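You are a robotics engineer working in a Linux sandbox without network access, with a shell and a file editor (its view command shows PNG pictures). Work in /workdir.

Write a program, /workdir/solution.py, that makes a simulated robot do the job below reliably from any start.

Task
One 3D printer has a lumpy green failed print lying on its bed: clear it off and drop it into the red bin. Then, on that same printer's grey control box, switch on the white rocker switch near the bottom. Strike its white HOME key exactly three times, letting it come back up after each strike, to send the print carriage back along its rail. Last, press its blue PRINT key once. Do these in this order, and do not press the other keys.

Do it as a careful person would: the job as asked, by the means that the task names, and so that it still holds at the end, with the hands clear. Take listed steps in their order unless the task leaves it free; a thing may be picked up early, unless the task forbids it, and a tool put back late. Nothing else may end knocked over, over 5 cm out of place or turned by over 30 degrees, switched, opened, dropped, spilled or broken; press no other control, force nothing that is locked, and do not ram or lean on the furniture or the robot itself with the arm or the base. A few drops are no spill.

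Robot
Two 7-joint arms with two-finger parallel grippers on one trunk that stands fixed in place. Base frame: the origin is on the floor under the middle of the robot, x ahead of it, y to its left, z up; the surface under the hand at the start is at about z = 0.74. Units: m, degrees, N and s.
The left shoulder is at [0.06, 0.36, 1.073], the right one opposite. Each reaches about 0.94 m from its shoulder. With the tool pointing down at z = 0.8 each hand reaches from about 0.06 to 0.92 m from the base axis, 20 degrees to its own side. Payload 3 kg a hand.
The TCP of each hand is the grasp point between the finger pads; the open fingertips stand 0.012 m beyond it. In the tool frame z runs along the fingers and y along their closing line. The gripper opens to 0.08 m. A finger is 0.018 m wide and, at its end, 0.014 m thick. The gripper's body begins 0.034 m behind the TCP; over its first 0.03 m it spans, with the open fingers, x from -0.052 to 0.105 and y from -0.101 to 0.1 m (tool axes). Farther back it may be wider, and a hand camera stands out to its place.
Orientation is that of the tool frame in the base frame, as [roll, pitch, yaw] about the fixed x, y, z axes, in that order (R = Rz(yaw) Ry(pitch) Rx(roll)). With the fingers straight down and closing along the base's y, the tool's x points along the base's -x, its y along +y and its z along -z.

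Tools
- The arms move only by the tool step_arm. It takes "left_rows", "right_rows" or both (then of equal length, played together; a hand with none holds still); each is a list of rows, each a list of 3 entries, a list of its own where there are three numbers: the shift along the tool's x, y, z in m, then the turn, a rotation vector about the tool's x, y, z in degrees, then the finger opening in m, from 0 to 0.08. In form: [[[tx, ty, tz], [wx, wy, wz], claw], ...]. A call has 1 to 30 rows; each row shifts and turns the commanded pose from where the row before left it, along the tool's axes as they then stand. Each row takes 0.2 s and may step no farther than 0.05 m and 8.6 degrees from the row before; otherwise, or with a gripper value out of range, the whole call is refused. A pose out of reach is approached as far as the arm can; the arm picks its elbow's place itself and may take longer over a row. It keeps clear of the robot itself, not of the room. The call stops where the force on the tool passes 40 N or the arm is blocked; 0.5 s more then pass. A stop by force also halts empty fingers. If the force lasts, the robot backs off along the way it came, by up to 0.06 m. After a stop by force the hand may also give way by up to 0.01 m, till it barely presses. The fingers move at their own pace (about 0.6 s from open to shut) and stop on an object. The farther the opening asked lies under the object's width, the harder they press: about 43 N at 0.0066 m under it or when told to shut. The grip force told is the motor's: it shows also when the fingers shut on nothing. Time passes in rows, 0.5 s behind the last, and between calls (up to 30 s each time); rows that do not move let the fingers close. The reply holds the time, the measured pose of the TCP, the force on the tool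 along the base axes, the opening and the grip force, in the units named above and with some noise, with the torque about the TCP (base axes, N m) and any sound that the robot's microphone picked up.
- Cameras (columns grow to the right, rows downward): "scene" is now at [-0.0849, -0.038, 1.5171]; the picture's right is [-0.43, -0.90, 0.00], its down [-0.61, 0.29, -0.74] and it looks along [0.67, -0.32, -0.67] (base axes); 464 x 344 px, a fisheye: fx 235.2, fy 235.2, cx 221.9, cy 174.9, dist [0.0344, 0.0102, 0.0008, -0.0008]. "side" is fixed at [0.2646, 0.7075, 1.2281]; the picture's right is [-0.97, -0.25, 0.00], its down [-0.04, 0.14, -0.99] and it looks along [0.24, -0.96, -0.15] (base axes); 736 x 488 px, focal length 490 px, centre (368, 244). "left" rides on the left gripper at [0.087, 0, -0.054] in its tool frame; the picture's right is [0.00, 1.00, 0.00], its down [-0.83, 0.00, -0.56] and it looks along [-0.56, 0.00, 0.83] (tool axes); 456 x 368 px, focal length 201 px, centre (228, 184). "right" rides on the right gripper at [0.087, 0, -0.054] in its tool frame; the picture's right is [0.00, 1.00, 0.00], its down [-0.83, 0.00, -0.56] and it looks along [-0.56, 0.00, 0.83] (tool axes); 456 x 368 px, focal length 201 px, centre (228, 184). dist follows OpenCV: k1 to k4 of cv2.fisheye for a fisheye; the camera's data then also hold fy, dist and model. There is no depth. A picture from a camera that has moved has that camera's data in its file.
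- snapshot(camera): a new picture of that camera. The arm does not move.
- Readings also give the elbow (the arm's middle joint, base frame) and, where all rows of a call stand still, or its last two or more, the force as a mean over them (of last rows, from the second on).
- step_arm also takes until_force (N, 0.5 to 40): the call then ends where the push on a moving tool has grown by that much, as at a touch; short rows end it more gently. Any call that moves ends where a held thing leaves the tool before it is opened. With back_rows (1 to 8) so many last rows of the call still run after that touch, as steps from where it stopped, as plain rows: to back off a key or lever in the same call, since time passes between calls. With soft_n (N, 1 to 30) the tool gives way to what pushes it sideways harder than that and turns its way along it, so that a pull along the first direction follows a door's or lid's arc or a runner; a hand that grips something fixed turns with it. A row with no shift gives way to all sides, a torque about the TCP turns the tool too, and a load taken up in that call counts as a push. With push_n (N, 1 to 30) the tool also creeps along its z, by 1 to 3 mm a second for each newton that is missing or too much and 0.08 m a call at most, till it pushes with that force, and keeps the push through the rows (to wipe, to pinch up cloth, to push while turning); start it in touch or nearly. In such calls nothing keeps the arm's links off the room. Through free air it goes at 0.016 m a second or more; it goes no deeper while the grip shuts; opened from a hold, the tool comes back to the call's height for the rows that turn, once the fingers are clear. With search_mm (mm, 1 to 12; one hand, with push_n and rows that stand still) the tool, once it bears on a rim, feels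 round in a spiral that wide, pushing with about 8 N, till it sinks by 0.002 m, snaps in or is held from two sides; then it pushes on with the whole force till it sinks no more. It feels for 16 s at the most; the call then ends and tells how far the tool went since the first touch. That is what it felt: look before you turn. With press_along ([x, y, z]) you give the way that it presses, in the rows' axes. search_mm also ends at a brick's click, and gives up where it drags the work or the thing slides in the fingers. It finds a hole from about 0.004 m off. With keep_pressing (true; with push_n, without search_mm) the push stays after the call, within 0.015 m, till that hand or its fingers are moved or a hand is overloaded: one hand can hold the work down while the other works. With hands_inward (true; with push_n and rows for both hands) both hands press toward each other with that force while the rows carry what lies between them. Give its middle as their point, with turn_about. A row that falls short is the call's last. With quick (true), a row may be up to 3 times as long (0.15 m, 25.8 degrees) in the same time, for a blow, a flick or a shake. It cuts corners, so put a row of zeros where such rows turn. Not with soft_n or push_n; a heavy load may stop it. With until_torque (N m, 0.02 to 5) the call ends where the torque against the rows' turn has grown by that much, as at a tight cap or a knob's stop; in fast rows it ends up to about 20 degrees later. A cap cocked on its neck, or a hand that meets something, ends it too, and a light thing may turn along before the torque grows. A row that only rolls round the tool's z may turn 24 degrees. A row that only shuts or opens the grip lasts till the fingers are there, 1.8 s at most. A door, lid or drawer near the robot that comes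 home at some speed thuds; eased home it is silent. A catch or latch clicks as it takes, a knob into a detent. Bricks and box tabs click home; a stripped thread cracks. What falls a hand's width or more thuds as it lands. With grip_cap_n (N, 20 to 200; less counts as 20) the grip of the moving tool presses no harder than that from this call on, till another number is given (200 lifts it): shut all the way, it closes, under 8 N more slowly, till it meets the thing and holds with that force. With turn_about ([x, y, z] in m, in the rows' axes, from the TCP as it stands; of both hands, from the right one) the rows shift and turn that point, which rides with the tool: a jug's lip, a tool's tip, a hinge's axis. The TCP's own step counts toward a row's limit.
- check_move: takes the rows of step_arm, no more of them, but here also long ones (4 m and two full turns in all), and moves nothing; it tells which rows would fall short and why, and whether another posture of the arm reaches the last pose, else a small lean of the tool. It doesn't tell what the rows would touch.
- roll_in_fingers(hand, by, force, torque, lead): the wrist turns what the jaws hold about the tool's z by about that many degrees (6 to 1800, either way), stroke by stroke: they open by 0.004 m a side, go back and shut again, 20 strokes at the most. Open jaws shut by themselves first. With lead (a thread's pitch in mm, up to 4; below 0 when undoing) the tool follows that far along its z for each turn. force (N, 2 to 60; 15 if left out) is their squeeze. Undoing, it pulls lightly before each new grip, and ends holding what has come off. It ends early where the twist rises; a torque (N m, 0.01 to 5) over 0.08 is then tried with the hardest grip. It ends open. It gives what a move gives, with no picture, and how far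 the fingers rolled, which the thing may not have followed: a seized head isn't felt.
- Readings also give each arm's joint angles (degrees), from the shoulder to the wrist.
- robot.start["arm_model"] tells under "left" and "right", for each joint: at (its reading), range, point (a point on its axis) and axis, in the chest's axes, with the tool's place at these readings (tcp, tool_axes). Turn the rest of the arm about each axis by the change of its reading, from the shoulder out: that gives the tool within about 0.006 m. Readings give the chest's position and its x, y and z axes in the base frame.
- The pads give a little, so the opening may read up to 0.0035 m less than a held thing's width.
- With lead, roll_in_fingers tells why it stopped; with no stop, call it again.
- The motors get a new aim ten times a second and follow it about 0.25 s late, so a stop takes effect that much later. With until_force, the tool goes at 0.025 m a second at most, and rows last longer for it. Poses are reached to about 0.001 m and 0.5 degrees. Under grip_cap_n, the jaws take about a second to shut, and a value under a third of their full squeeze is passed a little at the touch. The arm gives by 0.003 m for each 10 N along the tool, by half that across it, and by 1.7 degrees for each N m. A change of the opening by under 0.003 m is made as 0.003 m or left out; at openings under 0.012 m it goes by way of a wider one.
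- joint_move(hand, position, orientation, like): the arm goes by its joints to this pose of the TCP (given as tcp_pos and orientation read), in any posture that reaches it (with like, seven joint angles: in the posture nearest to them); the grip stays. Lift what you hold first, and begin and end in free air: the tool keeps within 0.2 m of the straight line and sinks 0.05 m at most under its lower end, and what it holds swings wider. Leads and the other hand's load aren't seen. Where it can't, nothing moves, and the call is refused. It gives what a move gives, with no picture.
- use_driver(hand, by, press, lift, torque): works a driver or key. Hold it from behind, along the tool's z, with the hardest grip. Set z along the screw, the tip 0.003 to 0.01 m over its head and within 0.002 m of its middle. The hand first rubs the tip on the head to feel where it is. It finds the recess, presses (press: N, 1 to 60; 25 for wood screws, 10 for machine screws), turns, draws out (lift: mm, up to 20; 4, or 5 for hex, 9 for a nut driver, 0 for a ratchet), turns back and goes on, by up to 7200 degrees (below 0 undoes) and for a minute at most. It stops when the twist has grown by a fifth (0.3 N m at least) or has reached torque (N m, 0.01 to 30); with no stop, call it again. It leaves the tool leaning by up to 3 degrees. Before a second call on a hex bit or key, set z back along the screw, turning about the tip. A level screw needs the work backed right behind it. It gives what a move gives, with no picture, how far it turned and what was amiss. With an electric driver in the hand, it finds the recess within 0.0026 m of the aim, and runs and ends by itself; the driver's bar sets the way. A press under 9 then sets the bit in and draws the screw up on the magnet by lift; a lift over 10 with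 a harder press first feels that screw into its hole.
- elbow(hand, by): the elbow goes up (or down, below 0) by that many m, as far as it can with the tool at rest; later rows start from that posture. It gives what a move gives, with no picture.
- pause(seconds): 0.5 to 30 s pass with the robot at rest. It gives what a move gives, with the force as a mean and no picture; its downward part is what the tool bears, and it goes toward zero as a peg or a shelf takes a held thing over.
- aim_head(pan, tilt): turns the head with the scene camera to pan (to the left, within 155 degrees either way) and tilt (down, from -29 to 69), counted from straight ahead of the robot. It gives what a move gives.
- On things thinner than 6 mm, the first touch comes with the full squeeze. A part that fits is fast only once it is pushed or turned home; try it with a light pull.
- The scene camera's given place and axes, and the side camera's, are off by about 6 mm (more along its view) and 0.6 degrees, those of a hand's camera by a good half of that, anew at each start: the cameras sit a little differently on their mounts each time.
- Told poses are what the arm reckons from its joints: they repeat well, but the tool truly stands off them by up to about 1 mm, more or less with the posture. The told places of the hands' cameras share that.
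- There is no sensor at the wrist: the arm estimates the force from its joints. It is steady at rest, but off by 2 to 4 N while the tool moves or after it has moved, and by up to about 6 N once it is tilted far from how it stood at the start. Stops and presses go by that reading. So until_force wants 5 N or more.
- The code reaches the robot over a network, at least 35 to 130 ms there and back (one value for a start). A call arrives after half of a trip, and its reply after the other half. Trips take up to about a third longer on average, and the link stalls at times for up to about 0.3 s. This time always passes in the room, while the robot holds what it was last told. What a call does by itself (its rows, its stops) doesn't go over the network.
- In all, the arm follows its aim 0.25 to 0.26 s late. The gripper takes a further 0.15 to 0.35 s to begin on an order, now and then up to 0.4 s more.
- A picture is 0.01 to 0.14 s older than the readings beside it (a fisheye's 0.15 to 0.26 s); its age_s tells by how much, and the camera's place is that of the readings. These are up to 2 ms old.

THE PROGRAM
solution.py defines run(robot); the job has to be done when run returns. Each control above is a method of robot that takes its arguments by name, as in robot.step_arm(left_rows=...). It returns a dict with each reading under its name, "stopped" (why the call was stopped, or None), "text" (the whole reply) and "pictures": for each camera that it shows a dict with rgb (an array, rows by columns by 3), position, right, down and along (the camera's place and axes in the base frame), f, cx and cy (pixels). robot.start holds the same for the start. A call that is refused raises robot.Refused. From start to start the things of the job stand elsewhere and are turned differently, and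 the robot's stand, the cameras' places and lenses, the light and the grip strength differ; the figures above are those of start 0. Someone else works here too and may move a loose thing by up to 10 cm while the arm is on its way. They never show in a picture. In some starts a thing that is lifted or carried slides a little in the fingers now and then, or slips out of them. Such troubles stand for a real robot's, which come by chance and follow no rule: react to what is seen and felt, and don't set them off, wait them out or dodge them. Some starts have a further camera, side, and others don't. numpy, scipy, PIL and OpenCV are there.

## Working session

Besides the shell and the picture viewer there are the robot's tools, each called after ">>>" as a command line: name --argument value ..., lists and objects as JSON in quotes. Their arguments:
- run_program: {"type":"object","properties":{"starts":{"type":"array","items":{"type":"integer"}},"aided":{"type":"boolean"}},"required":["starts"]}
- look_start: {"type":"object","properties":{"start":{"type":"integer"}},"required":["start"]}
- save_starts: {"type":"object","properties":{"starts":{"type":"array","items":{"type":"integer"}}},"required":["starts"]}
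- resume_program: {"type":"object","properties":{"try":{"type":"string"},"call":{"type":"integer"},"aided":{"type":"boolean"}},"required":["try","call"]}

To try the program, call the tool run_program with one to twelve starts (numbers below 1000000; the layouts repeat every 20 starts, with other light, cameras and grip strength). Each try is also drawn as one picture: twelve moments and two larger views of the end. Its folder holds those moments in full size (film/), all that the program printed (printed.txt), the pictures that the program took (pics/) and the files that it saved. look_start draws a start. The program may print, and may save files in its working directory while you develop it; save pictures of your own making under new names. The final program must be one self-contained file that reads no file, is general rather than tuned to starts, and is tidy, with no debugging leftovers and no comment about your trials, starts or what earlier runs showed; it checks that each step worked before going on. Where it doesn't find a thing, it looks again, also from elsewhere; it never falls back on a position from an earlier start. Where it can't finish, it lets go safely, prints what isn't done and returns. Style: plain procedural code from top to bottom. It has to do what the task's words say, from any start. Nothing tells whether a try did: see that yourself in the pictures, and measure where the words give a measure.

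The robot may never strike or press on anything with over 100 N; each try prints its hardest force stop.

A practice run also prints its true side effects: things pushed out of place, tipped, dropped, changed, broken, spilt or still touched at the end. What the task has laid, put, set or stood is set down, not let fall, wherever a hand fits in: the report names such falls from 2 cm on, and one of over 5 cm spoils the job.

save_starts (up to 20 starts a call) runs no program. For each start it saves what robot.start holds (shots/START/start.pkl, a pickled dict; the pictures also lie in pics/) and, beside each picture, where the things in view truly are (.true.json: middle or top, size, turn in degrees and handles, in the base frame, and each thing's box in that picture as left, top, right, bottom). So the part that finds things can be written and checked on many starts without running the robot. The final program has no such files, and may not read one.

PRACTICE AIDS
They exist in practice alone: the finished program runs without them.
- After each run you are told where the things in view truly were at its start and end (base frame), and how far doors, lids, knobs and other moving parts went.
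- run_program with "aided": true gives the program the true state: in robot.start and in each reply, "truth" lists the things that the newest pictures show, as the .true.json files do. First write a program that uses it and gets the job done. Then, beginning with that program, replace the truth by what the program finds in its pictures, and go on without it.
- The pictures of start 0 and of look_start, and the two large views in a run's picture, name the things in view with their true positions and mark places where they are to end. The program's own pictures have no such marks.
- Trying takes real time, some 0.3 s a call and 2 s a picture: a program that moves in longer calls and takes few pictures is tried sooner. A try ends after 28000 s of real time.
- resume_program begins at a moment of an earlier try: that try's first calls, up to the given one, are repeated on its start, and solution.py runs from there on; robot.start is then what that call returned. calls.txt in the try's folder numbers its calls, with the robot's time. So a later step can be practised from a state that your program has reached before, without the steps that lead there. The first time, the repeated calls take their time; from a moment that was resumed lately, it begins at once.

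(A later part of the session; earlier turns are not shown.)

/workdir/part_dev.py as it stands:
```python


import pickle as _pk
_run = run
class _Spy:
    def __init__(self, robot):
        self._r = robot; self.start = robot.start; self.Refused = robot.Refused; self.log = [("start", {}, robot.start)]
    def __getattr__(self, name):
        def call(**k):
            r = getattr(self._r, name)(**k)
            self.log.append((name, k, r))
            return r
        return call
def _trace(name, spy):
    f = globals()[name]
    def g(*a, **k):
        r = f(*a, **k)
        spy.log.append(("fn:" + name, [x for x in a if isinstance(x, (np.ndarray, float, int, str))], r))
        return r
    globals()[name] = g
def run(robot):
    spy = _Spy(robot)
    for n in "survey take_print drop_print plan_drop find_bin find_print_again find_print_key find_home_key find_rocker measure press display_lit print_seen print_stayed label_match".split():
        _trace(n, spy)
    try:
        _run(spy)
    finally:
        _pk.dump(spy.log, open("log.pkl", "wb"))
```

>>> run_program --starts '[4,0,1,2,11,14]' --aided true

```text
start 4: the program ran to its end; ended at 44 s after 33 calls; force stops 0; side effects: none; picture: runs/022_start4/film.png
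truly, at the start (base frame, m): failed print middle [0.569, -0.165, 0.848], turned -45.0 degrees; failed bin middle [0.406, -0.107, 0.77], turned -8.0 degrees; near printer power switch middle [0.666, 0.087, 0.875], turned to -7.0 degrees (shut -7.0, open 7.0); near printer home button middle [0.668, 0.083, 1.1], slid to -0.0 (shut 0.0, open 0.003); near printer print button middle [0.668, 0.083, 1.15], slid to -0.0 (shut 0.0, open 0.003); near printer guide tube middle [0.778, -0.332, 1.101]; printed knob middle [0.738, 0.087, 1.224], turned -71.0 degrees; near printer load button middle [0.668, 0.083, 1.05], slid to -0.0 (shut 0.0, open 0.003); filament coil middle [0.889, -0.409, 1.126], turned -90.0 degrees; near printer gantry middle [0.742, -0.223, 0.945], slid to -0.0 (shut 0.0, open 0.2); near printer print head middle [0.718, -0.28, 0.933], slid to 0.2 (shut 0.0, open 0.3)
truly, at the end (base frame, m): failed print middle [0.458, -0.042, 0.758], turned -97.0 degrees; failed bin middle [0.406, -0.107, 0.77], turned -8.0 degrees; near printer power switch middle [0.666, 0.087, 0.875], turned to -7.0 degrees (shut -7.0, open 7.0); near printer home button middle [0.668, 0.083, 1.1], slid to -0.0 (shut 0.0, open 0.003); near printer print button middle [0.668, 0.083, 1.15], slid to -0.0 (shut 0.0, open 0.003); near printer guide tube middle [0.778, -0.332, 1.101]; printed knob middle [0.738, 0.087, 1.224], turned -71.0 degrees; near printer print head middle [0.718, -0.28, 0.933], slid to 0.2 (shut 0.0, open 0.3)
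truly, parts that move: near printer power switch turns from -7 (shut) to 7 (open) degrees: -7 at the start, -7 to -7 on the way, -7 at the end; near printer home button slides from 0 (shut) to 3 (open) mm: -0 at the start, -0 to -0 on the way, -0 at the end; near printer print button slides from 0 (shut) to 3 (open) mm: -0 at the start, -0 to -0 on the way, -0 at the end; near printer load button slides from 0 (shut) to 3 (open) mm: -0 at the start, -0 to -0 on the way, -0 at the end; near printer gantry slides from 0 (shut) to 200 (open) mm: -0 at the start, -0 to -0 on the way, -0 at the end; near printer print head slides from 0 (shut) to 300 (open) mm: 200 at the start, 200 to 200 on the way, 200 at the end; near printer heat button slides from 0 (shut) to 3 (open) mm: -0 at the start, -0 to -0 on the way, -0 at the end; near printer bed slides from -10 (shut) to 200 (open) mm: -0 at the start, -0 to -0 on the way, 0 at the end
FAULT slip at [0.465, -0.0774, 0.8799]
Done: put the green print into the red bin
Stopped, because test ends here. Not done: switch the printer on; strike HOME three times; press PRINT.

start 0: the program ran to its end; ended at 44 s after 33 calls; force stops 0; side effects: none; picture: runs/022_start0/film.png
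truly, at the start (base frame, m): failed print middle [0.604, -0.2, 0.848], turned -45.0 degrees; failed bin middle [0.439, -0.1, 0.77], turned -47.0 degrees; near printer power switch middle [0.701, 0.052, 0.875], turned to -7.0 degrees (shut -7.0, open 7.0); near printer home button middle [0.703, 0.048, 1.1], slid to -0.0 (shut 0.0, open 0.003); near printer print button middle [0.703, 0.048, 1.15], slid to -0.0 (shut 0.0, open 0.003); printed knob middle [0.765, 0.088, 1.224], turned -70.0 degrees; near printer load button middle [0.703, 0.048, 1.05], slid to -0.0 (shut 0.0, open 0.003); near printer heat button middle [0.703, 0.048, 1.0], slid to -0.0 (shut 0.0, open 0.003)
truly, at the end (base frame, m): failed print middle [0.415, -0.095, 0.758], turned -113.0 degrees; failed bin middle [0.439, -0.1, 0.77], turned -47.0 degrees; near printer power switch middle [0.701, 0.052, 0.875], turned to -7.0 degrees (shut -7.0, open 7.0); near printer home button middle [0.703, 0.048, 1.1], slid to -0.0 (shut 0.0, open 0.003); near printer print button middle [0.703, 0.048, 1.15], slid to -0.0 (shut 0.0, open 0.003); near printer guide tube middle [0.814, -0.367, 1.101]
truly, parts that move: near printer power switch turns from -7 (shut) to 7 (open) degrees: -7 at the start, -7 to -7 on the way, -7 at the end; near printer home button slides from 0 (shut) to 3 (open) mm: -0 at the start, -0 to -0 on the way, -0 at the end; near printer print button slides from 0 (shut) to 3 (open) mm: -0 at the start, -0 to -0 on the way, -0 at the end; near printer load button slides from 0 (shut) to 3 (open) mm: -0 at the start, -0 to -0 on the way, -0 at the end; near printer heat button slides from 0 (shut) to 3 (open) mm: -0 at the start, -0 to -0 on the way, -0 at the end; near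 printer bed slides from -10 (shut) to 200 (open) mm: -0 at the start, -0 to -0 on the way, 0 at the end; near printer gantry slides from 0 (shut) to 200 (open) mm: -0 at the start, -0 to -0 on the way, -0 at the end; near printer print head slides from 0 (shut) to 300 (open) mm: 200 at the start, 200 to 200 on the way, 200 at the end
FAULT slip at [0.4844, -0.1086, 0.8789]
Done: put the green print into the red bin
Stopped, because test ends here. Not done: switch the printer on; strike HOME three times; press PRINT.

start 1: the program ran to its end; ended at 85 s after 68 calls; force stops 0; side effects: none; picture: runs/022_start1/film.png
truly, at the start (base frame, m): failed print middle [0.604, -0.129, 0.848], turned -45.0 degrees; failed bin middle [0.492, -0.011, 0.77], turned -45.0 degrees; near printer power switch middle [0.701, 0.123, 0.875], turned to -7.0 degrees (shut -7.0, open 7.0); near printer home button middle [0.703, 0.119, 1.1], slid to -0.0 (shut 0.0, open 0.003); near printer print button middle [0.703, 0.119, 1.15], slid to -0.0 (shut 0.0, open 0.003); printed knob middle [0.801, 0.15, 1.224], turned -70.0 degrees; near printer load button middle [0.703, 0.119, 1.05], slid to -0.0 (shut 0.0, open 0.003); near printer heat button middle [0.703, 0.119, 1.0], slid to -0.0 (shut 0.0, open 0.003)
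truly, at the end (base frame, m): failed print middle [0.486, 0.061, 0.755], turned -69.0 degrees; failed bin middle [0.492, -0.011, 0.77], turned -45.0 degrees; near printer power switch middle [0.701, 0.123, 0.875], turned to -7.0 degrees (shut -7.0, open 7.0); near printer home button middle [0.703, 0.119, 1.1], slid to -0.0 (shut 0.0, open 0.003); near printer print button middle [0.703, 0.119, 1.15], slid to -0.0 (shut 0.0, open 0.003); near printer guide tube middle [0.814, -0.297, 1.101]; printed knob middle [0.801, 0.15, 1.224], turned -70.0 degrees
truly, parts that move: near printer power switch turns from -7 (shut) to 7 (open) degrees: -7 at the start, -7 to -7 on the way, -7 at the end; near printer home button slides from 0 (shut) to 3 (open) mm: -0 at the start, -0 to -0 on the way, -0 at the end; near printer print button slides from 0 (shut) to 3 (open) mm: -0 at the start, -0 to -0 on the way, -0 at the end; near printer load button slides from 0 (shut) to 3 (open) mm: -0 at the start, -0 to -0 on the way, -0 at the end; near printer heat button slides from 0 (shut) to 3 (open) mm: -0 at the start, -0 to -0 on the way, -0 at the end; near printer bed slides from -10 (shut) to 200 (open) mm: -0 at the start, -0 to -0 on the way, -0 at the end; near printer gantry slides from 0 (shut) to 200 (open) mm: -0 at the start, -0 to -0 on the way, -0 at the end; near printer print head slides from 0 (shut) to 300 (open) mm: 200 at the start, 200 to 200 on the way, 200 at the end
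The print is not in the bin yet; taking it again.
FAULT slip at [0.6507, -0.0933, 0.8574]
Done: put the green print into the red bin
Stopped, because test ends here. Not done: switch the printer on; strike HOME three times; press PRINT.

start 2: the program ran to its end; ended at 47 s after 37 calls; force stops 0; side effects: none; picture: runs/022_start2/film.png
truly, at the start (base frame, m): failed print middle [0.639, -0.165, 0.848], turned -45.0 degrees; failed bin middle [0.527, -0.046, 0.77], turned -45.0 degrees; near printer power switch middle [0.737, 0.087, 0.875], turned to -7.0 degrees (shut -7.0, open 7.0); near printer home button middle [0.738, 0.083, 1.1], slid to -0.0 (shut 0.0, open 0.003); near printer print button middle [0.738, 0.083, 1.15], slid to -0.0 (shut 0.0, open 0.003); printed knob middle [0.838, 0.086, 1.224], turned -70.0 degrees; near printer load button middle [0.738, 0.083, 1.05], slid to -0.0 (shut 0.0, open 0.003); near printer heat button middle [0.738, 0.083, 1.0], slid to -0.0 (shut 0.0, open 0.003)
truly, at the end (base frame, m): failed print middle [0.51, -0.021, 0.755], turned -52.0 degrees; failed bin middle [0.527, -0.046, 0.77], turned -45.0 degrees; near printer power switch middle [0.737, 0.087, 0.875], turned to -7.0 degrees (shut -7.0, open 7.0); near printer home button middle [0.738, 0.083, 1.1], slid to -0.0 (shut 0.0, open 0.003); near printer print button middle [0.738, 0.083, 1.15], slid to -0.0 (shut 0.0, open 0.003)
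truly, parts that move: near printer power switch turns from -7 (shut) to 7 (open) degrees: -7 at the start, -7 to -7 on the way, -7 at the end; near printer home button slides from 0 (shut) to 3 (open) mm: -0 at the start, -0 to -0 on the way, -0 at the end; near printer print button slides from 0 (shut) to 3 (open) mm: -0 at the start, -0 to -0 on the way, -0 at the end; near printer load button slides from 0 (shut) to 3 (open) mm: -0 at the start, -0 to -0 on the way, -0 at the end; near printer heat button slides from 0 (shut) to 3 (open) mm: -0 at the start, -0 to -0 on the way, -0 at the end; near printer bed slides from -10 (shut) to 200 (open) mm: -0 at the start, -0 to -0 on the way, -0 at the end; near printer gantry slides from 0 (shut) to 200 (open) mm: -0 at the start, -0 to -0 on the way, -0 at the end; near printer print head slides from 0 (shut) to 300 (open) mm: 200 at the start, 200 to 200 on the way, 200 at the end
FAULT slip at [0.5438, -0.0423, 0.8739]
Done: put the green print into the red bin
Stopped, because test ends here. Not done: switch the printer on; strike HOME three times; press PRINT.

start 11: the program ran to its end; ended at 45 s after 33 calls; force stops 0; side effects: none; picture: runs/022_start11/film.png
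truly, at the start (base frame, m): failed print middle [0.604, -0.059, 0.848], turned -45.0 degrees; failed bin middle [0.474, 0.095, 0.77], turned -46.0 degrees; near printer power switch middle [0.701, 0.193, 0.875], turned to -7.0 degrees (shut -7.0, open 7.0); near printer home button middle [0.703, 0.189, 1.1], slid to -0.0 (shut 0.0, open 0.003); near printer print button middle [0.703, 0.189, 1.15], slid to -0.0 (shut 0.0, open 0.003); printed knob middle [0.758, 0.236, 1.224], turned -70.0 degrees; near printer load button middle [0.703, 0.189, 1.05], slid to -0.0 (shut 0.0, open 0.003); near printer heat button middle [0.703, 0.189, 1.0], slid to -0.0 (shut 0.0, open 0.003); near printer guide tube middle [0.814, -0.226, 1.101]
truly, at the end (base frame, m): failed print middle [0.528, 0.089, 0.755], turned 163.0 degrees; failed bin middle [0.474, 0.095, 0.77], turned -46.0 degrees; near printer power switch middle [0.701, 0.193, 0.875], turned to -7.0 degrees (shut -7.0, open 7.0); near printer home button middle [0.703, 0.189, 1.1], slid to -0.0 (shut 0.0, open 0.003); near printer print button middle [0.703, 0.189, 1.15], slid to -0.0 (shut 0.0, open 0.003); printed knob middle [0.758, 0.236, 1.224], turned -70.0 degrees; near printer guide tube middle [0.814, -0.226, 1.101]; near printer load button middle [0.703, 0.189, 1.05], slid to -0.0 (shut 0.0, open 0.003)
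truly, parts that move: near printer power switch turns from -7 (shut) to 7 (open) degrees: -7 at the start, -7 to -7 on the way, -7 at the end; near printer home button slides from 0 (shut) to 3 (open) mm: -0 at the start, -0 to -0 on the way, -0 at the end; near printer print button slides from 0 (shut) to 3 (open) mm: -0 at the start, -0 to -0 on the way, -0 at the end; near printer load button slides from 0 (shut) to 3 (open) mm: -0 at the start, -0 to -0 on the way, -0 at the end; near printer heat button slides from 0 (shut) to 3 (open) mm: -0 at the start, -0 to -0 on the way, -0 at the end; near printer bed slides from -10 (shut) to 200 (open) mm: -0 at the start, -0 to -0 on the way, 0 at the end; near printer gantry slides from 0 (shut) to 200 (open) mm: -0 at the start, -0 to -0 on the way, -0 at the end; near printer print head slides from 0 (shut) to 300 (open) mm: 200 at the start, 200 to 200 on the way, 200 at the end
FAULT slip at [0.5182, 0.0501, 0.8786]
Done: put the green print into the red bin
Stopped, because test ends here. Not done: switch the printer on; strike HOME three times; press PRINT.

start 14: the program ran to its end; ended at 51 s after 44 calls; force stops 0; side effects: none; picture: runs/022_start14/film.png
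truly, at the start (base frame, m): failed print middle [0.604, -0.129, 0.848], turned -45.0 degrees; failed bin middle [0.47, 0.006, 0.77], turned -54.0 degrees; near printer power switch middle [0.701, 0.123, 0.875], turned to -7.0 degrees (shut -7.0, open 7.0); near printer home button middle [0.703, 0.119, 1.1], slid to -0.0 (shut 0.0, open 0.003); near printer print button middle [0.703, 0.119, 1.15], slid to -0.0 (shut 0.0, open 0.003); printed knob middle [0.804, 0.154, 1.224], turned -70.0 degrees; near printer load button middle [0.703, 0.119, 1.05], slid to -0.0 (shut 0.0, open 0.003); near printer heat button middle [0.703, 0.119, 1.0], slid to -0.0 (shut 0.0, open 0.003); near printer guide tube middle [0.814, -0.297, 1.101]
truly, at the end (base frame, m): failed print middle [0.477, 0.053, 0.755], turned -147.0 degrees; failed bin middle [0.469, 0.006, 0.77], turned -54.0 degrees; near printer power switch middle [0.701, 0.123, 0.875], turned to -7.0 degrees (shut -7.0, open 7.0); near printer home button middle [0.703, 0.119, 1.1], slid to -0.0 (shut 0.0, open 0.003); near printer print button middle [0.703, 0.119, 1.15], slid to -0.0 (shut 0.0, open 0.003); near printer guide tube middle [0.814, -0.297, 1.101]; printed knob middle [0.804, 0.154, 1.224], turned -70.0 degrees
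truly, parts that move: near printer power switch turns from -7 (shut) to 7 (open) degrees: -7 at the start, -7 to -7 on the way, -7 at the end; near printer home button slides from 0 (shut) to 3 (open) mm: -0 at the start, -0 to -0 on the way, -0 at the end; near printer print button slides from 0 (shut) to 3 (open) mm: -0 at the start, -0 to -0 on the way, -0 at the end; near printer load button slides from 0 (shut) to 3 (open) mm: -0 at the start, -0 to -0 on the way, -0 at the end; near printer heat button slides from 0 (shut) to 3 (open) mm: -0 at the start, -0 to -0 on the way, -0 at the end; near printer bed slides from -10 (shut) to 200 (open) mm: -0 at the start, -0 to -0 on the way, -0 at the end; near printer gantry slides from 0 (shut) to 200 (open) mm: -0 at the start, -0 to -0 on the way, -0 at the end; near printer print head slides from 0 (shut) to 300 (open) mm: 200 at the start, 200 to 200 on the way, 200 at the end
FAULT slip at [0.512, -0.0204, 0.877]
Done: put the green print into the red bin
Stopped, because test ends here. Not done: switch the printer on; strike HOME three times; press PRINT.
```

```bash
cd /workdir && python3 an.py 022_start1 -v | grep -v "^step_arm left" | cut -c1-170 | sed -n 8,52p; (cat part_vision.py part_task.py part_fault.py; echo 'FAULT="bin"'; cat part_dev.py) > solution.py
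```

```text
step_arm right 14.7 [0.5891, -0.1291, 0.9115] [179.6, 14.9, 179.1] [0.0, -1.1, -0.4] 0.08 0.1 [0.621, -0.123, 0.848] None
step_arm right 15.5 [0.5722, -0.1289, 0.9209] [179.6, 15.0, 179.1] [0.8, 0.1, -0.2] 0.08 0.1 [0.673, -0.103, 0.848] None
step_arm right 16.6 [0.5812, -0.198, 0.9317] [-179.9, 14.6, 179.3] [0.3, 0.2, -0.2] 0.08 0.1 [0.673, -0.103, 0.848] None
step_arm right 17.8 [0.5851, -0.1289, 0.9204] [-179.8, 15.0, 179.3] [0.0, 0.4, 0.1] 0.08 0.2 [0.673, -0.103, 0.848] None
step_arm right 19.6 [0.5822, -0.1549, 0.9315] [179.8, 26.2, 151.1] [-0.5, -0.7, -0.2] 0.08 0.2 [0.673, -0.103, 0.848] None
step_arm right 20.7 [0.6031, -0.0861, 0.9205] [180.0, 26.1, 150.9] [-0.7, -0.4, 0.8] 0.08 0.0 [0.673, -0.103, 0.848] None
step_arm right 23.7 [0.6468, -0.0896, 0.9071] [-179.8, 25.8, 151.4] [0.4, -0.5, 0.0] 0.08 0.0 [0.673, -0.103, 0.848] None
step_arm right 26.1 [0.6607, -0.0961, 0.8746] [179.8, 26.2, 151.2] [-0.7, -0.4, 1.4] 0.08 0.1 [0.673, -0.103, 0.848] None
step_arm right 29.3 [0.6701, -0.1018, 0.8535] [-179.8, 25.8, 151.4] [-0.7, 0.4, -0.3] 0.08 0.1 [0.673, -0.103, 0.848] None
step_arm right 31.5 [0.6699, -0.1018, 0.8535] [-179.8, 25.8, 151.4] [-0.8, 0.3, -0.3] 0.0324 30.3 [0.672, -0.103, 0.848] None
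step_arm right 32.9 [0.6593, -0.0964, 0.8778] [-179.8, 25.8, 151.4] [-0.9, -0.1, 0.0] 0.0324 30.0 [0.662, -0.098, 0.873] None
step_arm right 34.1 [0.6118, -0.0951, 0.8774] [-179.9, 25.9, 151.4] [1.4, 0.5, 0.0] 0.0 23.9 [0.653, -0.094, 0.848] stopped in row 4 (right hand): the held thing left the
pause left 35.1 [0.4199, 0.3598, 1.3298] [180.0, -0.1, 180.0] [0.0, 3.4, 1.0] 0.08 0.0 [0.653, -0.094, 0.848] None
step_arm right 36.7 [0.5929, -0.0851, 0.9206] [-179.8, 25.8, 151.4] [0.4, -0.2, -0.3] 0.03 0.0 [0.653, -0.094, 0.848] None
step_arm right 38.2 [0.5735, -0.0843, 0.931] [-179.8, 25.8, 151.4] [-0.3, 0.0, -0.2] 0.0796 0.0 [0.653, -0.094, 0.848] None
step_arm right 39.8 [0.4923, -0.012, 0.9963] [179.7, 0.3, 150.1] [0.6, 0.0, 1.0] 0.0796 0.0 [0.653, -0.094, 0.848] None
step_arm right 41.4 [0.4624, -0.1014, 1.0353] [179.9, -0.3, -180.0] [-0.2, -0.4, 0.1] 0.0796 0.0 [0.653, -0.094, 0.848] None
step_arm right 43.4 [0.5819, -0.1638, 0.9315] [-179.9, 26.0, 179.3] [0.0, -0.3, -0.3] 0.0796 0.0 [0.653, -0.094, 0.848] None
step_arm right 44.6 [0.6028, -0.0932, 0.9204] [-179.8, 25.9, 179.2] [0.3, -0.1, -0.4] 0.0796 0.0 [0.653, -0.094, 0.848] None
step_arm right 46.6 [0.6266, -0.0934, 0.9073] [-179.9, 25.9, 179.3] [-0.8, -0.2, -0.3] 0.0796 0.0 [0.653, -0.094, 0.848] None
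step_arm right 49.0 [0.6414, -0.093, 0.8753] [179.5, 25.8, 179.1] [-0.1, -0.7, -0.4] 0.0796 0.1 [0.653, -0.094, 0.848] None
step_arm right 52.1 [0.6529, -0.0928, 0.8528] [-180.0, 25.9, 179.3] [-0.2, 0.4, -0.6] 0.0796 0.0 [0.653, -0.094, 0.848] None
step_arm right 54.3 [0.6529, -0.0927, 0.8532] [-180.0, 25.9, 179.3] [0.1, 0.0, 0.7] 0.032 30.3 [0.652, -0.092, 0.848] None
step_arm right 55.2 [0.651, -0.0935, 0.8574] [-180.0, 25.9, 179.3] [0.0, -0.5, -1.0] 0.032 30.1 [0.651, -0.093, 0.853] None
step_arm right 57.3 [0.6507, -0.0933, 0.8574] [-180.0, 25.9, 179.3] [-0.1, -0.4, -0.7] 0.0548 0.2 [0.65, -0.093, 0.848] None
step_arm right 59.3 [0.6507, -0.0933, 0.8574] [-180.0, 25.9, 179.3] [-0.1, -0.5, -0.7] 0.0304 30.0 [0.65, -0.093, 0.848] None
step_arm right 60.6 [0.5934, -0.092, 0.8774] [-179.9, 25.9, 179.3] [0.3, -1.0, -0.9] 0.0304 29.9 [0.593, -0.092, 0.868] None
step_arm right 62.9 [0.5235, -0.0455, 0.8785] [-179.6, -0.1, 134.9] [0.5, -0.5, 0.5] 0.0304 29.3 [0.52, -0.042, 0.87] None
step_arm right 65.1 [0.4925, 0.0564, 0.8778] [179.4, 0.1, 134.9] [0.0, -1.2, -0.3] 0.0304 30.2 [0.489, 0.059, 0.87] None
step_arm right 70.0 [0.4931, 0.0559, 0.7768] [180.0, -0.1, 134.9] [-0.6, 0.4, 0.2] 0.0304 30.2 [0.49, 0.059, 0.769] None
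step_arm right 71.8 [0.4931, 0.0558, 0.7768] [180.0, -0.1, 134.9] [-0.6, 0.4, 0.2] 0.0496 0.1 [0.486, 0.061, 0.755] None
step_arm right 75.3 [0.4932, 0.0565, 0.9207] [180.0, -0.1, 134.9] [0.4, -0.1, -0.1] 0.0496 0.1 [0.486, 0.061, 0.755] None
step_arm right 76.6 [0.4934, 0.0552, 0.9302] [180.0, -0.1, 134.9] [0.1, -0.2, -0.1] 0.0796 0.2 [0.486, 0.061, 0.755] None
step_arm right 77.9 [0.4936, -0.0114, 0.9968] [-180.0, 0.2, 150.1] [0.9, -0.4, -0.8] 0.0796 0.1 [0.486, 0.061, 0.755] None
step_arm right 79.5 [0.4645, -0.1012, 1.0356] [179.9, -0.3, -179.8] [0.2, -0.5, -0.4] 0.0796 0.1 [0.486, 0.061, 0.755] None
step_arm right 81.9 [0.4202, -0.3196, 1.1514] [-179.9, 0.0, -179.8] [0.2, 0.1, 0.8] 0.0796 0.0 [0.486, 0.061, 0.755] None
step_arm right 84.6 [0.4204, -0.3192, 1.2504] [-179.7, 0.0, -179.9] [0.6, -0.8, -0.7] 0.0796 0.1 [0.486, 0.061, 0.755] None
022_start1 lump[-0.5 -0.6 -6.2] bin[ 1.4  0.4 28.4] bed[314.8 316.9] MOVED[17.  6.  0.]@15 GONE MOVED[52. 20.  0.]@16 take:True[-2.1  1.2  5.5] w32.4@32 plan-45/13 STOP@3
start left 0.0 [0.4243, 0.2954, 1.2832] [-179.8, 0.0, 179.9] [0.0, 0.0, 0.0] 0.0799 0.0 [0.604, -0.059, 0.848] None
step_arm right 3.4 [0.4203, -0.2397, 1.3099] [179.8, 0.0, -179.9] [-0.6, 1.8, 0.0] 0.0799 0.1 [0.604, -0.059, 0.848] None
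step_arm right 5.7 [0.4201, -0.0201, 1.309] [-179.6, 0.0, 179.8] [-0.8, -2.7, -0.3] 0.0799 0.1 [0.604, -0.059, 0.848] None
step_arm right 7.8 [0.4756, -0.0592, 1.1241] [179.6, 0.0, 179.9] [0.5, 0.9, -0.3] 0.0799 0.0 [0.604, -0.059, 0.848] None
step_arm right 9.7 [0.4659, 0.0907, 1.0929] [-179.6, 0.2, -179.7] [-1.5, -1.1, 0.2] 0.0799 0.0 [0.604, -0.059, 0.848] None
step_arm right 12.9 [0.5816, -0.1293, 0.931] [179.8, 14.7, 179.1] [-0.5, 0.2, 1.2] 0.0799 0.0 [0.604, -0.059, 0.848] None
step_arm right 14.2 [0.5876, -0.0592, 0.9209] [-179.8, 15.2, 179.4] [-1.0, -0.9, -0.8] 0.0799 0.1 [0.604, -0.059, 0.848] None
```

>>> run_program --starts '[4,0,3,5,11]' --aided true

```text
start 4: the program ran to its end; ended at 55 s after 38 calls; force stops 0; side effects: none; picture: runs/023_start4/film.png
truly, at the start (base frame, m): failed print middle [0.569, -0.165, 0.848], turned -45.0 degrees; failed bin middle [0.406, -0.107, 0.77], turned -8.0 degrees; near printer power switch middle [0.666, 0.087, 0.875], turned to -7.0 degrees (shut -7.0, open 7.0); near printer home button middle [0.668, 0.083, 1.1], slid to -0.0 (shut 0.0, open 0.003); near printer print button middle [0.668, 0.083, 1.15], slid to -0.0 (shut 0.0, open 0.003); near printer guide tube middle [0.778, -0.332, 1.101]; printed knob middle [0.738, 0.087, 1.224], turned -71.0 degrees; near printer load button middle [0.668, 0.083, 1.05], slid to -0.0 (shut 0.0, open 0.003); filament coil middle [0.889, -0.409, 1.126], turned -90.0 degrees; near printer gantry middle [0.742, -0.223, 0.945], slid to -0.0 (shut 0.0, open 0.2); near printer print head middle [0.718, -0.28, 0.933], slid to 0.2 (shut 0.0, open 0.3)
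truly, at the end (base frame, m): failed print middle [0.396, -0.062, 0.755], turned -59.0 degrees; failed bin middle [0.406, -0.107, 0.77], turned -8.0 degrees; near printer power switch middle [0.666, 0.087, 0.875], turned to -7.0 degrees (shut -7.0, open 7.0); near printer home button middle [0.668, 0.083, 1.1], slid to -0.0 (shut 0.0, open 0.003); near printer print button middle [0.668, 0.083, 1.15], slid to -0.0 (shut 0.0, open 0.003); near printer guide tube middle [0.778, -0.332, 1.101]; printed knob middle [0.738, 0.087, 1.224], turned -71.0 degrees; near printer print head middle [0.718, -0.28, 0.933], slid to 0.2 (shut 0.0, open 0.3)
truly, parts that move: near printer power switch turns from -7 (shut) to 7 (open) degrees: -7 at the start, -7 to -7 on the way, -7 at the end; near printer home button slides from 0 (shut) to 3 (open) mm: -0 at the start, -0 to -0 on the way, -0 at the end; near printer print button slides from 0 (shut) to 3 (open) mm: -0 at the start, -0 to -0 on the way, -0 at the end; near printer load button slides from 0 (shut) to 3 (open) mm: -0 at the start, -0 to -0 on the way, -0 at the end; near printer gantry slides from 0 (shut) to 200 (open) mm: -0 at the start, -0 to -0 on the way, -0 at the end; near printer print head slides from 0 (shut) to 300 (open) mm: 200 at the start, 200 to 200 on the way, 200 at the end; near printer heat button slides from 0 (shut) to 3 (open) mm: -0 at the start, -0 to -0 on the way, -0 at the end; near printer bed slides from -10 (shut) to 200 (open) mm: -0 at the start, -0 to -0 on the way, 0 at the end
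FAULT bin [-0.014  0.082  0.   ]
Done: put the green print into the red bin
Stopped, because test ends here. Not done: switch the printer on; strike HOME three times; press PRINT.

start 0: the program ran to its end; ended at 56 s after 40 calls; force stops 0; side effects: none; picture: runs/023_start0/film.png
truly, at the start (base frame, m): failed print middle [0.604, -0.2, 0.848], turned -45.0 degrees; failed bin middle [0.439, -0.1, 0.77], turned -47.0 degrees; near printer power switch middle [0.701, 0.052, 0.875], turned to -7.0 degrees (shut -7.0, open 7.0); near printer home button middle [0.703, 0.048, 1.1], slid to -0.0 (shut 0.0, open 0.003); near printer print button middle [0.703, 0.048, 1.15], slid to -0.0 (shut 0.0, open 0.003); printed knob middle [0.765, 0.088, 1.224], turned -70.0 degrees; near printer load button middle [0.703, 0.048, 1.05], slid to -0.0 (shut 0.0, open 0.003); near printer heat button middle [0.703, 0.048, 1.0], slid to -0.0 (shut 0.0, open 0.003)
truly, at the end (base frame, m): failed print middle [0.433, -0.086, 0.755], turned -55.0 degrees; failed bin middle [0.439, -0.1, 0.77], turned -47.0 degrees; near printer power switch middle [0.701, 0.052, 0.875], turned to -7.0 degrees (shut -7.0, open 7.0); near printer home button middle [0.703, 0.048, 1.1], slid to -0.0 (shut 0.0, open 0.003); near printer print button middle [0.703, 0.048, 1.15], slid to -0.0 (shut 0.0, open 0.003); near printer guide tube middle [0.814, -0.367, 1.101]
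truly, parts that move: near printer power switch turns from -7 (shut) to 7 (open) degrees: -7 at the start, -7 to -7 on the way, -7 at the end; near printer home button slides from 0 (shut) to 3 (open) mm: -0 at the start, -0 to -0 on the way, -0 at the end; near printer print button slides from 0 (shut) to 3 (open) mm: -0 at the start, -0 to -0 on the way, -0 at the end; near printer load button slides from 0 (shut) to 3 (open) mm: -0 at the start, -0 to -0 on the way, -0 at the end; near printer heat button slides from 0 (shut) to 3 (open) mm: -0 at the start, -0 to -0 on the way, -0 at the end; near printer bed slides from -10 (shut) to 200 (open) mm: -0 at the start, -0 to -0 on the way, -0 at the end; near printer gantry slides from 0 (shut) to 200 (open) mm: -0 at the start, -0 to -0 on the way, -0 at the end; near printer print head slides from 0 (shut) to 300 (open) mm: 200 at the start, 200 to 200 on the way, 200 at the end
FAULT bin [-0.038 -0.054  0.   ]
Done: put the green print into the red bin
Stopped, because test ends here. Not done: switch the printer on; strike HOME three times; press PRINT.

start 3: the program ran to its end; ended at 50 s after 36 calls; force stops 0; side effects: none; picture: runs/023_start3/film.png
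truly, at the start (base frame, m): failed print middle [0.639, -0.094, 0.848], turned -45.0 degrees; failed bin middle [0.528, 0.046, 0.77], turned -56.0 degrees; near printer power switch middle [0.737, 0.158, 0.875], turned to -7.0 degrees (shut -7.0, open 7.0); near printer home button middle [0.738, 0.154, 1.1], slid to -0.0 (shut 0.0, open 0.003); near printer print button middle [0.738, 0.154, 1.15], slid to -0.0 (shut 0.0, open 0.003); near printer load button middle [0.738, 0.154, 1.05], slid to -0.0 (shut 0.0, open 0.003); printed knob middle [0.852, 0.202, 1.224], turned -71.0 degrees; near printer heat button middle [0.738, 0.154, 1.0], slid to -0.0 (shut 0.0, open 0.003)
truly, at the end (base frame, m): failed print middle [0.553, 0.082, 0.755], turned -125.0 degrees; failed bin middle [0.528, 0.046, 0.77], turned -56.0 degrees; near printer power switch middle [0.737, 0.158, 0.875], turned to -7.0 degrees (shut -7.0, open 7.0); near printer home button middle [0.738, 0.154, 1.1], slid to -0.0 (shut 0.0, open 0.003); near printer print button middle [0.738, 0.154, 1.15], slid to -0.0 (shut 0.0, open 0.003)
truly, parts that move: near printer power switch turns from -7 (shut) to 7 (open) degrees: -7 at the start, -7 to -7 on the way, -7 at the end; near printer home button slides from 0 (shut) to 3 (open) mm: -0 at the start, -0 to -0 on the way, -0 at the end; near printer print button slides from 0 (shut) to 3 (open) mm: -0 at the start, -0 to -0 on the way, -0 at the end; near printer load button slides from 0 (shut) to 3 (open) mm: -0 at the start, -0 to -0 on the way, -0 at the end; near printer heat button slides from 0 (shut) to 3 (open) mm: -0 at the start, -0 to -0 on the way, -0 at the end; near printer bed slides from -10 (shut) to 200 (open) mm: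 -0 at the start, -0 to -0 on the way, 0 at the end; near printer gantry slides from 0 (shut) to 200 (open) mm: -0 at the start, -0 to -0 on the way, -0 at the end; near printer print head slides from 0 (shut) to 300 (open) mm: 200 at the start, 200 to 200 on the way, 200 at the end
FAULT bin [-0.05   0.011  0.   ]
Done: put the green print into the red bin
Stopped, because test ends here. Not done: switch the printer on; strike HOME three times; press PRINT.

start 5: the program ran to its end; ended at 52 s after 38 calls; force stops 0; side effects: none; picture: runs/023_start5/film.png
truly, at the start (base frame, m): failed print middle [0.569, -0.094, 0.848], turned -45.0 degrees; failed bin middle [0.457, 0.024, 0.77], turned -45.0 degrees; near printer power switch middle [0.666, 0.158, 0.875], turned to -7.0 degrees (shut -7.0, open 7.0); near printer home button middle [0.668, 0.154, 1.1], slid to -0.0 (shut 0.0, open 0.003); near printer print button middle [0.668, 0.154, 1.15], slid to -0.0 (shut 0.0, open 0.003); printed knob middle [0.732, 0.192, 1.224], turned -70.0 degrees; near printer load button middle [0.668, 0.154, 1.05], slid to -0.0 (shut 0.0, open 0.003); near printer guide tube middle [0.778, -0.261, 1.101]; near printer heat button middle [0.668, 0.154, 1.0], slid to -0.0 (shut 0.0, open 0.003)
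truly, at the end (base frame, m): failed print middle [0.453, 0.094, 0.755], turned -92.0 degrees; failed bin middle [0.457, 0.024, 0.77], turned -45.0 degrees; near printer power switch middle [0.666, 0.158, 0.875], turned to -7.0 degrees (shut -7.0, open 7.0); near printer home button middle [0.668, 0.154, 1.1], slid to -0.0 (shut 0.0, open 0.003); near printer print button middle [0.668, 0.154, 1.15], slid to -0.0 (shut 0.0, open 0.003); printed knob middle [0.732, 0.192, 1.224], turned -70.0 degrees; near printer guide tube middle [0.778, -0.261, 1.101]; near printer load button middle [0.668, 0.154, 1.05], slid to -0.0 (shut 0.0, open 0.003)
truly, parts that move: near printer power switch turns from -7 (shut) to 7 (open) degrees: -7 at the start, -7 to -7 on the way, -7 at the end; near printer home button slides from 0 (shut) to 3 (open) mm: -0 at the start, -0 to -0 on the way, -0 at the end; near printer print button slides from 0 (shut) to 3 (open) mm: -0 at the start, -0 to -0 on the way, -0 at the end; near printer load button slides from 0 (shut) to 3 (open) mm: -0 at the start, -0 to -0 on the way, -0 at the end; near printer heat button slides from 0 (shut) to 3 (open) mm: -0 at the start, -0 to -0 on the way, -0 at the end; near printer bed slides from -10 (shut) to 200 (open) mm: -0 at the start, -0 to -0 on the way, 0 at the end; near printer gantry slides from 0 (shut) to 200 (open) mm: -0 at the start, -0 to -0 on the way, -0 at the end; near printer print head slides from 0 (shut) to 300 (open) mm: 200 at the start, 200 to 200 on the way, 200 at the end
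FAULT bin [0.039 0.057 0.   ]
Done: put the green print into the red bin
Stopped, because test ends here. Not done: switch the printer on; strike HOME three times; press PRINT.

start 11: the program ran to its end; ended at 55 s after 36 calls; force stops 0; side effects: none; picture: runs/023_start11/film.png
truly, at the start (base frame, m): failed print middle [0.604, -0.059, 0.848], turned -45.0 degrees; failed bin middle [0.474, 0.095, 0.77], turned -46.0 degrees; near printer power switch middle [0.701, 0.193, 0.875], turned to -7.0 degrees (shut -7.0, open 7.0); near printer home button middle [0.703, 0.189, 1.1], slid to -0.0 (shut 0.0, open 0.003); near printer print button middle [0.703, 0.189, 1.15], slid to -0.0 (shut 0.0, open 0.003); printed knob middle [0.758, 0.236, 1.224], turned -70.0 degrees; near printer load button middle [0.703, 0.189, 1.05], slid to -0.0 (shut 0.0, open 0.003); near printer heat button middle [0.703, 0.189, 1.0], slid to -0.0 (shut 0.0, open 0.003); near printer guide tube middle [0.814, -0.226, 1.101]
truly, at the end (base frame, m): failed print middle [0.5, 0.129, 0.755], turned -130.0 degrees; failed bin middle [0.474, 0.095, 0.77], turned -46.0 degrees; near printer power switch middle [0.701, 0.193, 0.875], turned to -7.0 degrees (shut -7.0, open 7.0); near printer home button middle [0.703, 0.189, 1.1], slid to -0.0 (shut 0.0, open 0.003); near printer print button middle [0.703, 0.189, 1.15], slid to -0.0 (shut 0.0, open 0.003); printed knob middle [0.758, 0.236, 1.224], turned -70.0 degrees; near printer guide tube middle [0.814, -0.226, 1.101]; near printer load button middle [0.703, 0.189, 1.05], slid to -0.0 (shut 0.0, open 0.003)
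truly, parts that move: near printer power switch turns from -7 (shut) to 7 (open) degrees: -7 at the start, -7 to -7 on the way, -7 at the end; near printer home button slides from 0 (shut) to 3 (open) mm: -0 at the start, -0 to -0 on the way, -0 at the end; near printer print button slides from 0 (shut) to 3 (open) mm: -0 at the start, -0 to -0 on the way, -0 at the end; near printer load button slides from 0 (shut) to 3 (open) mm: -0 at the start, -0 to -0 on the way, -0 at the end; near printer heat button slides from 0 (shut) to 3 (open) mm: -0 at the start, -0 to -0 on the way, -0 at the end; near printer bed slides from -10 (shut) to 200 (open) mm: -0 at the start, -0 to -0 on the way, 0 at the end; near printer gantry slides from 0 (shut) to 200 (open) mm: -0 at the start, -0 to -0 on the way, -0 at the end; near printer print head slides from 0 (shut) to 300 (open) mm: 200 at the start, 200 to 200 on the way, 200 at the end
FAULT bin [-0.032  0.043  0.   ]
Done: put the green print into the red bin
Stopped, because test ends here. Not done: switch the printer on; strike HOME three times; press PRINT.
```

```bash
cd /workdir && cat part_vision.py part_task.py > solution.py && python3 -c "import solution" && wc -l solution.py && awk 'length>120' solution.py && grep -n -i "truth\|pickle\|open(\|start [0-9]\|trial" solution.py; python3 - <<'E'
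import ast
src=open('/workdir/solution.py').read(); t=ast.parse(src)
defs=[n.name for n in t.body if isinstance(n,ast.FunctionDef)]+[x.id for n in t.body if isinstance(n,ast.Assign) for x in ast.walk(n.targets[0]) if isinstance(x,ast.Name)]
used=[n.id for n in ast.walk(t) if isinstance(n,ast.Name) and isinstance(n.ctx,ast.Load)]
print('unused',[d for d in defs if d not in used])
E
cp solution.py v/final_a.py
```

```text
797 solution.py
unused []
```

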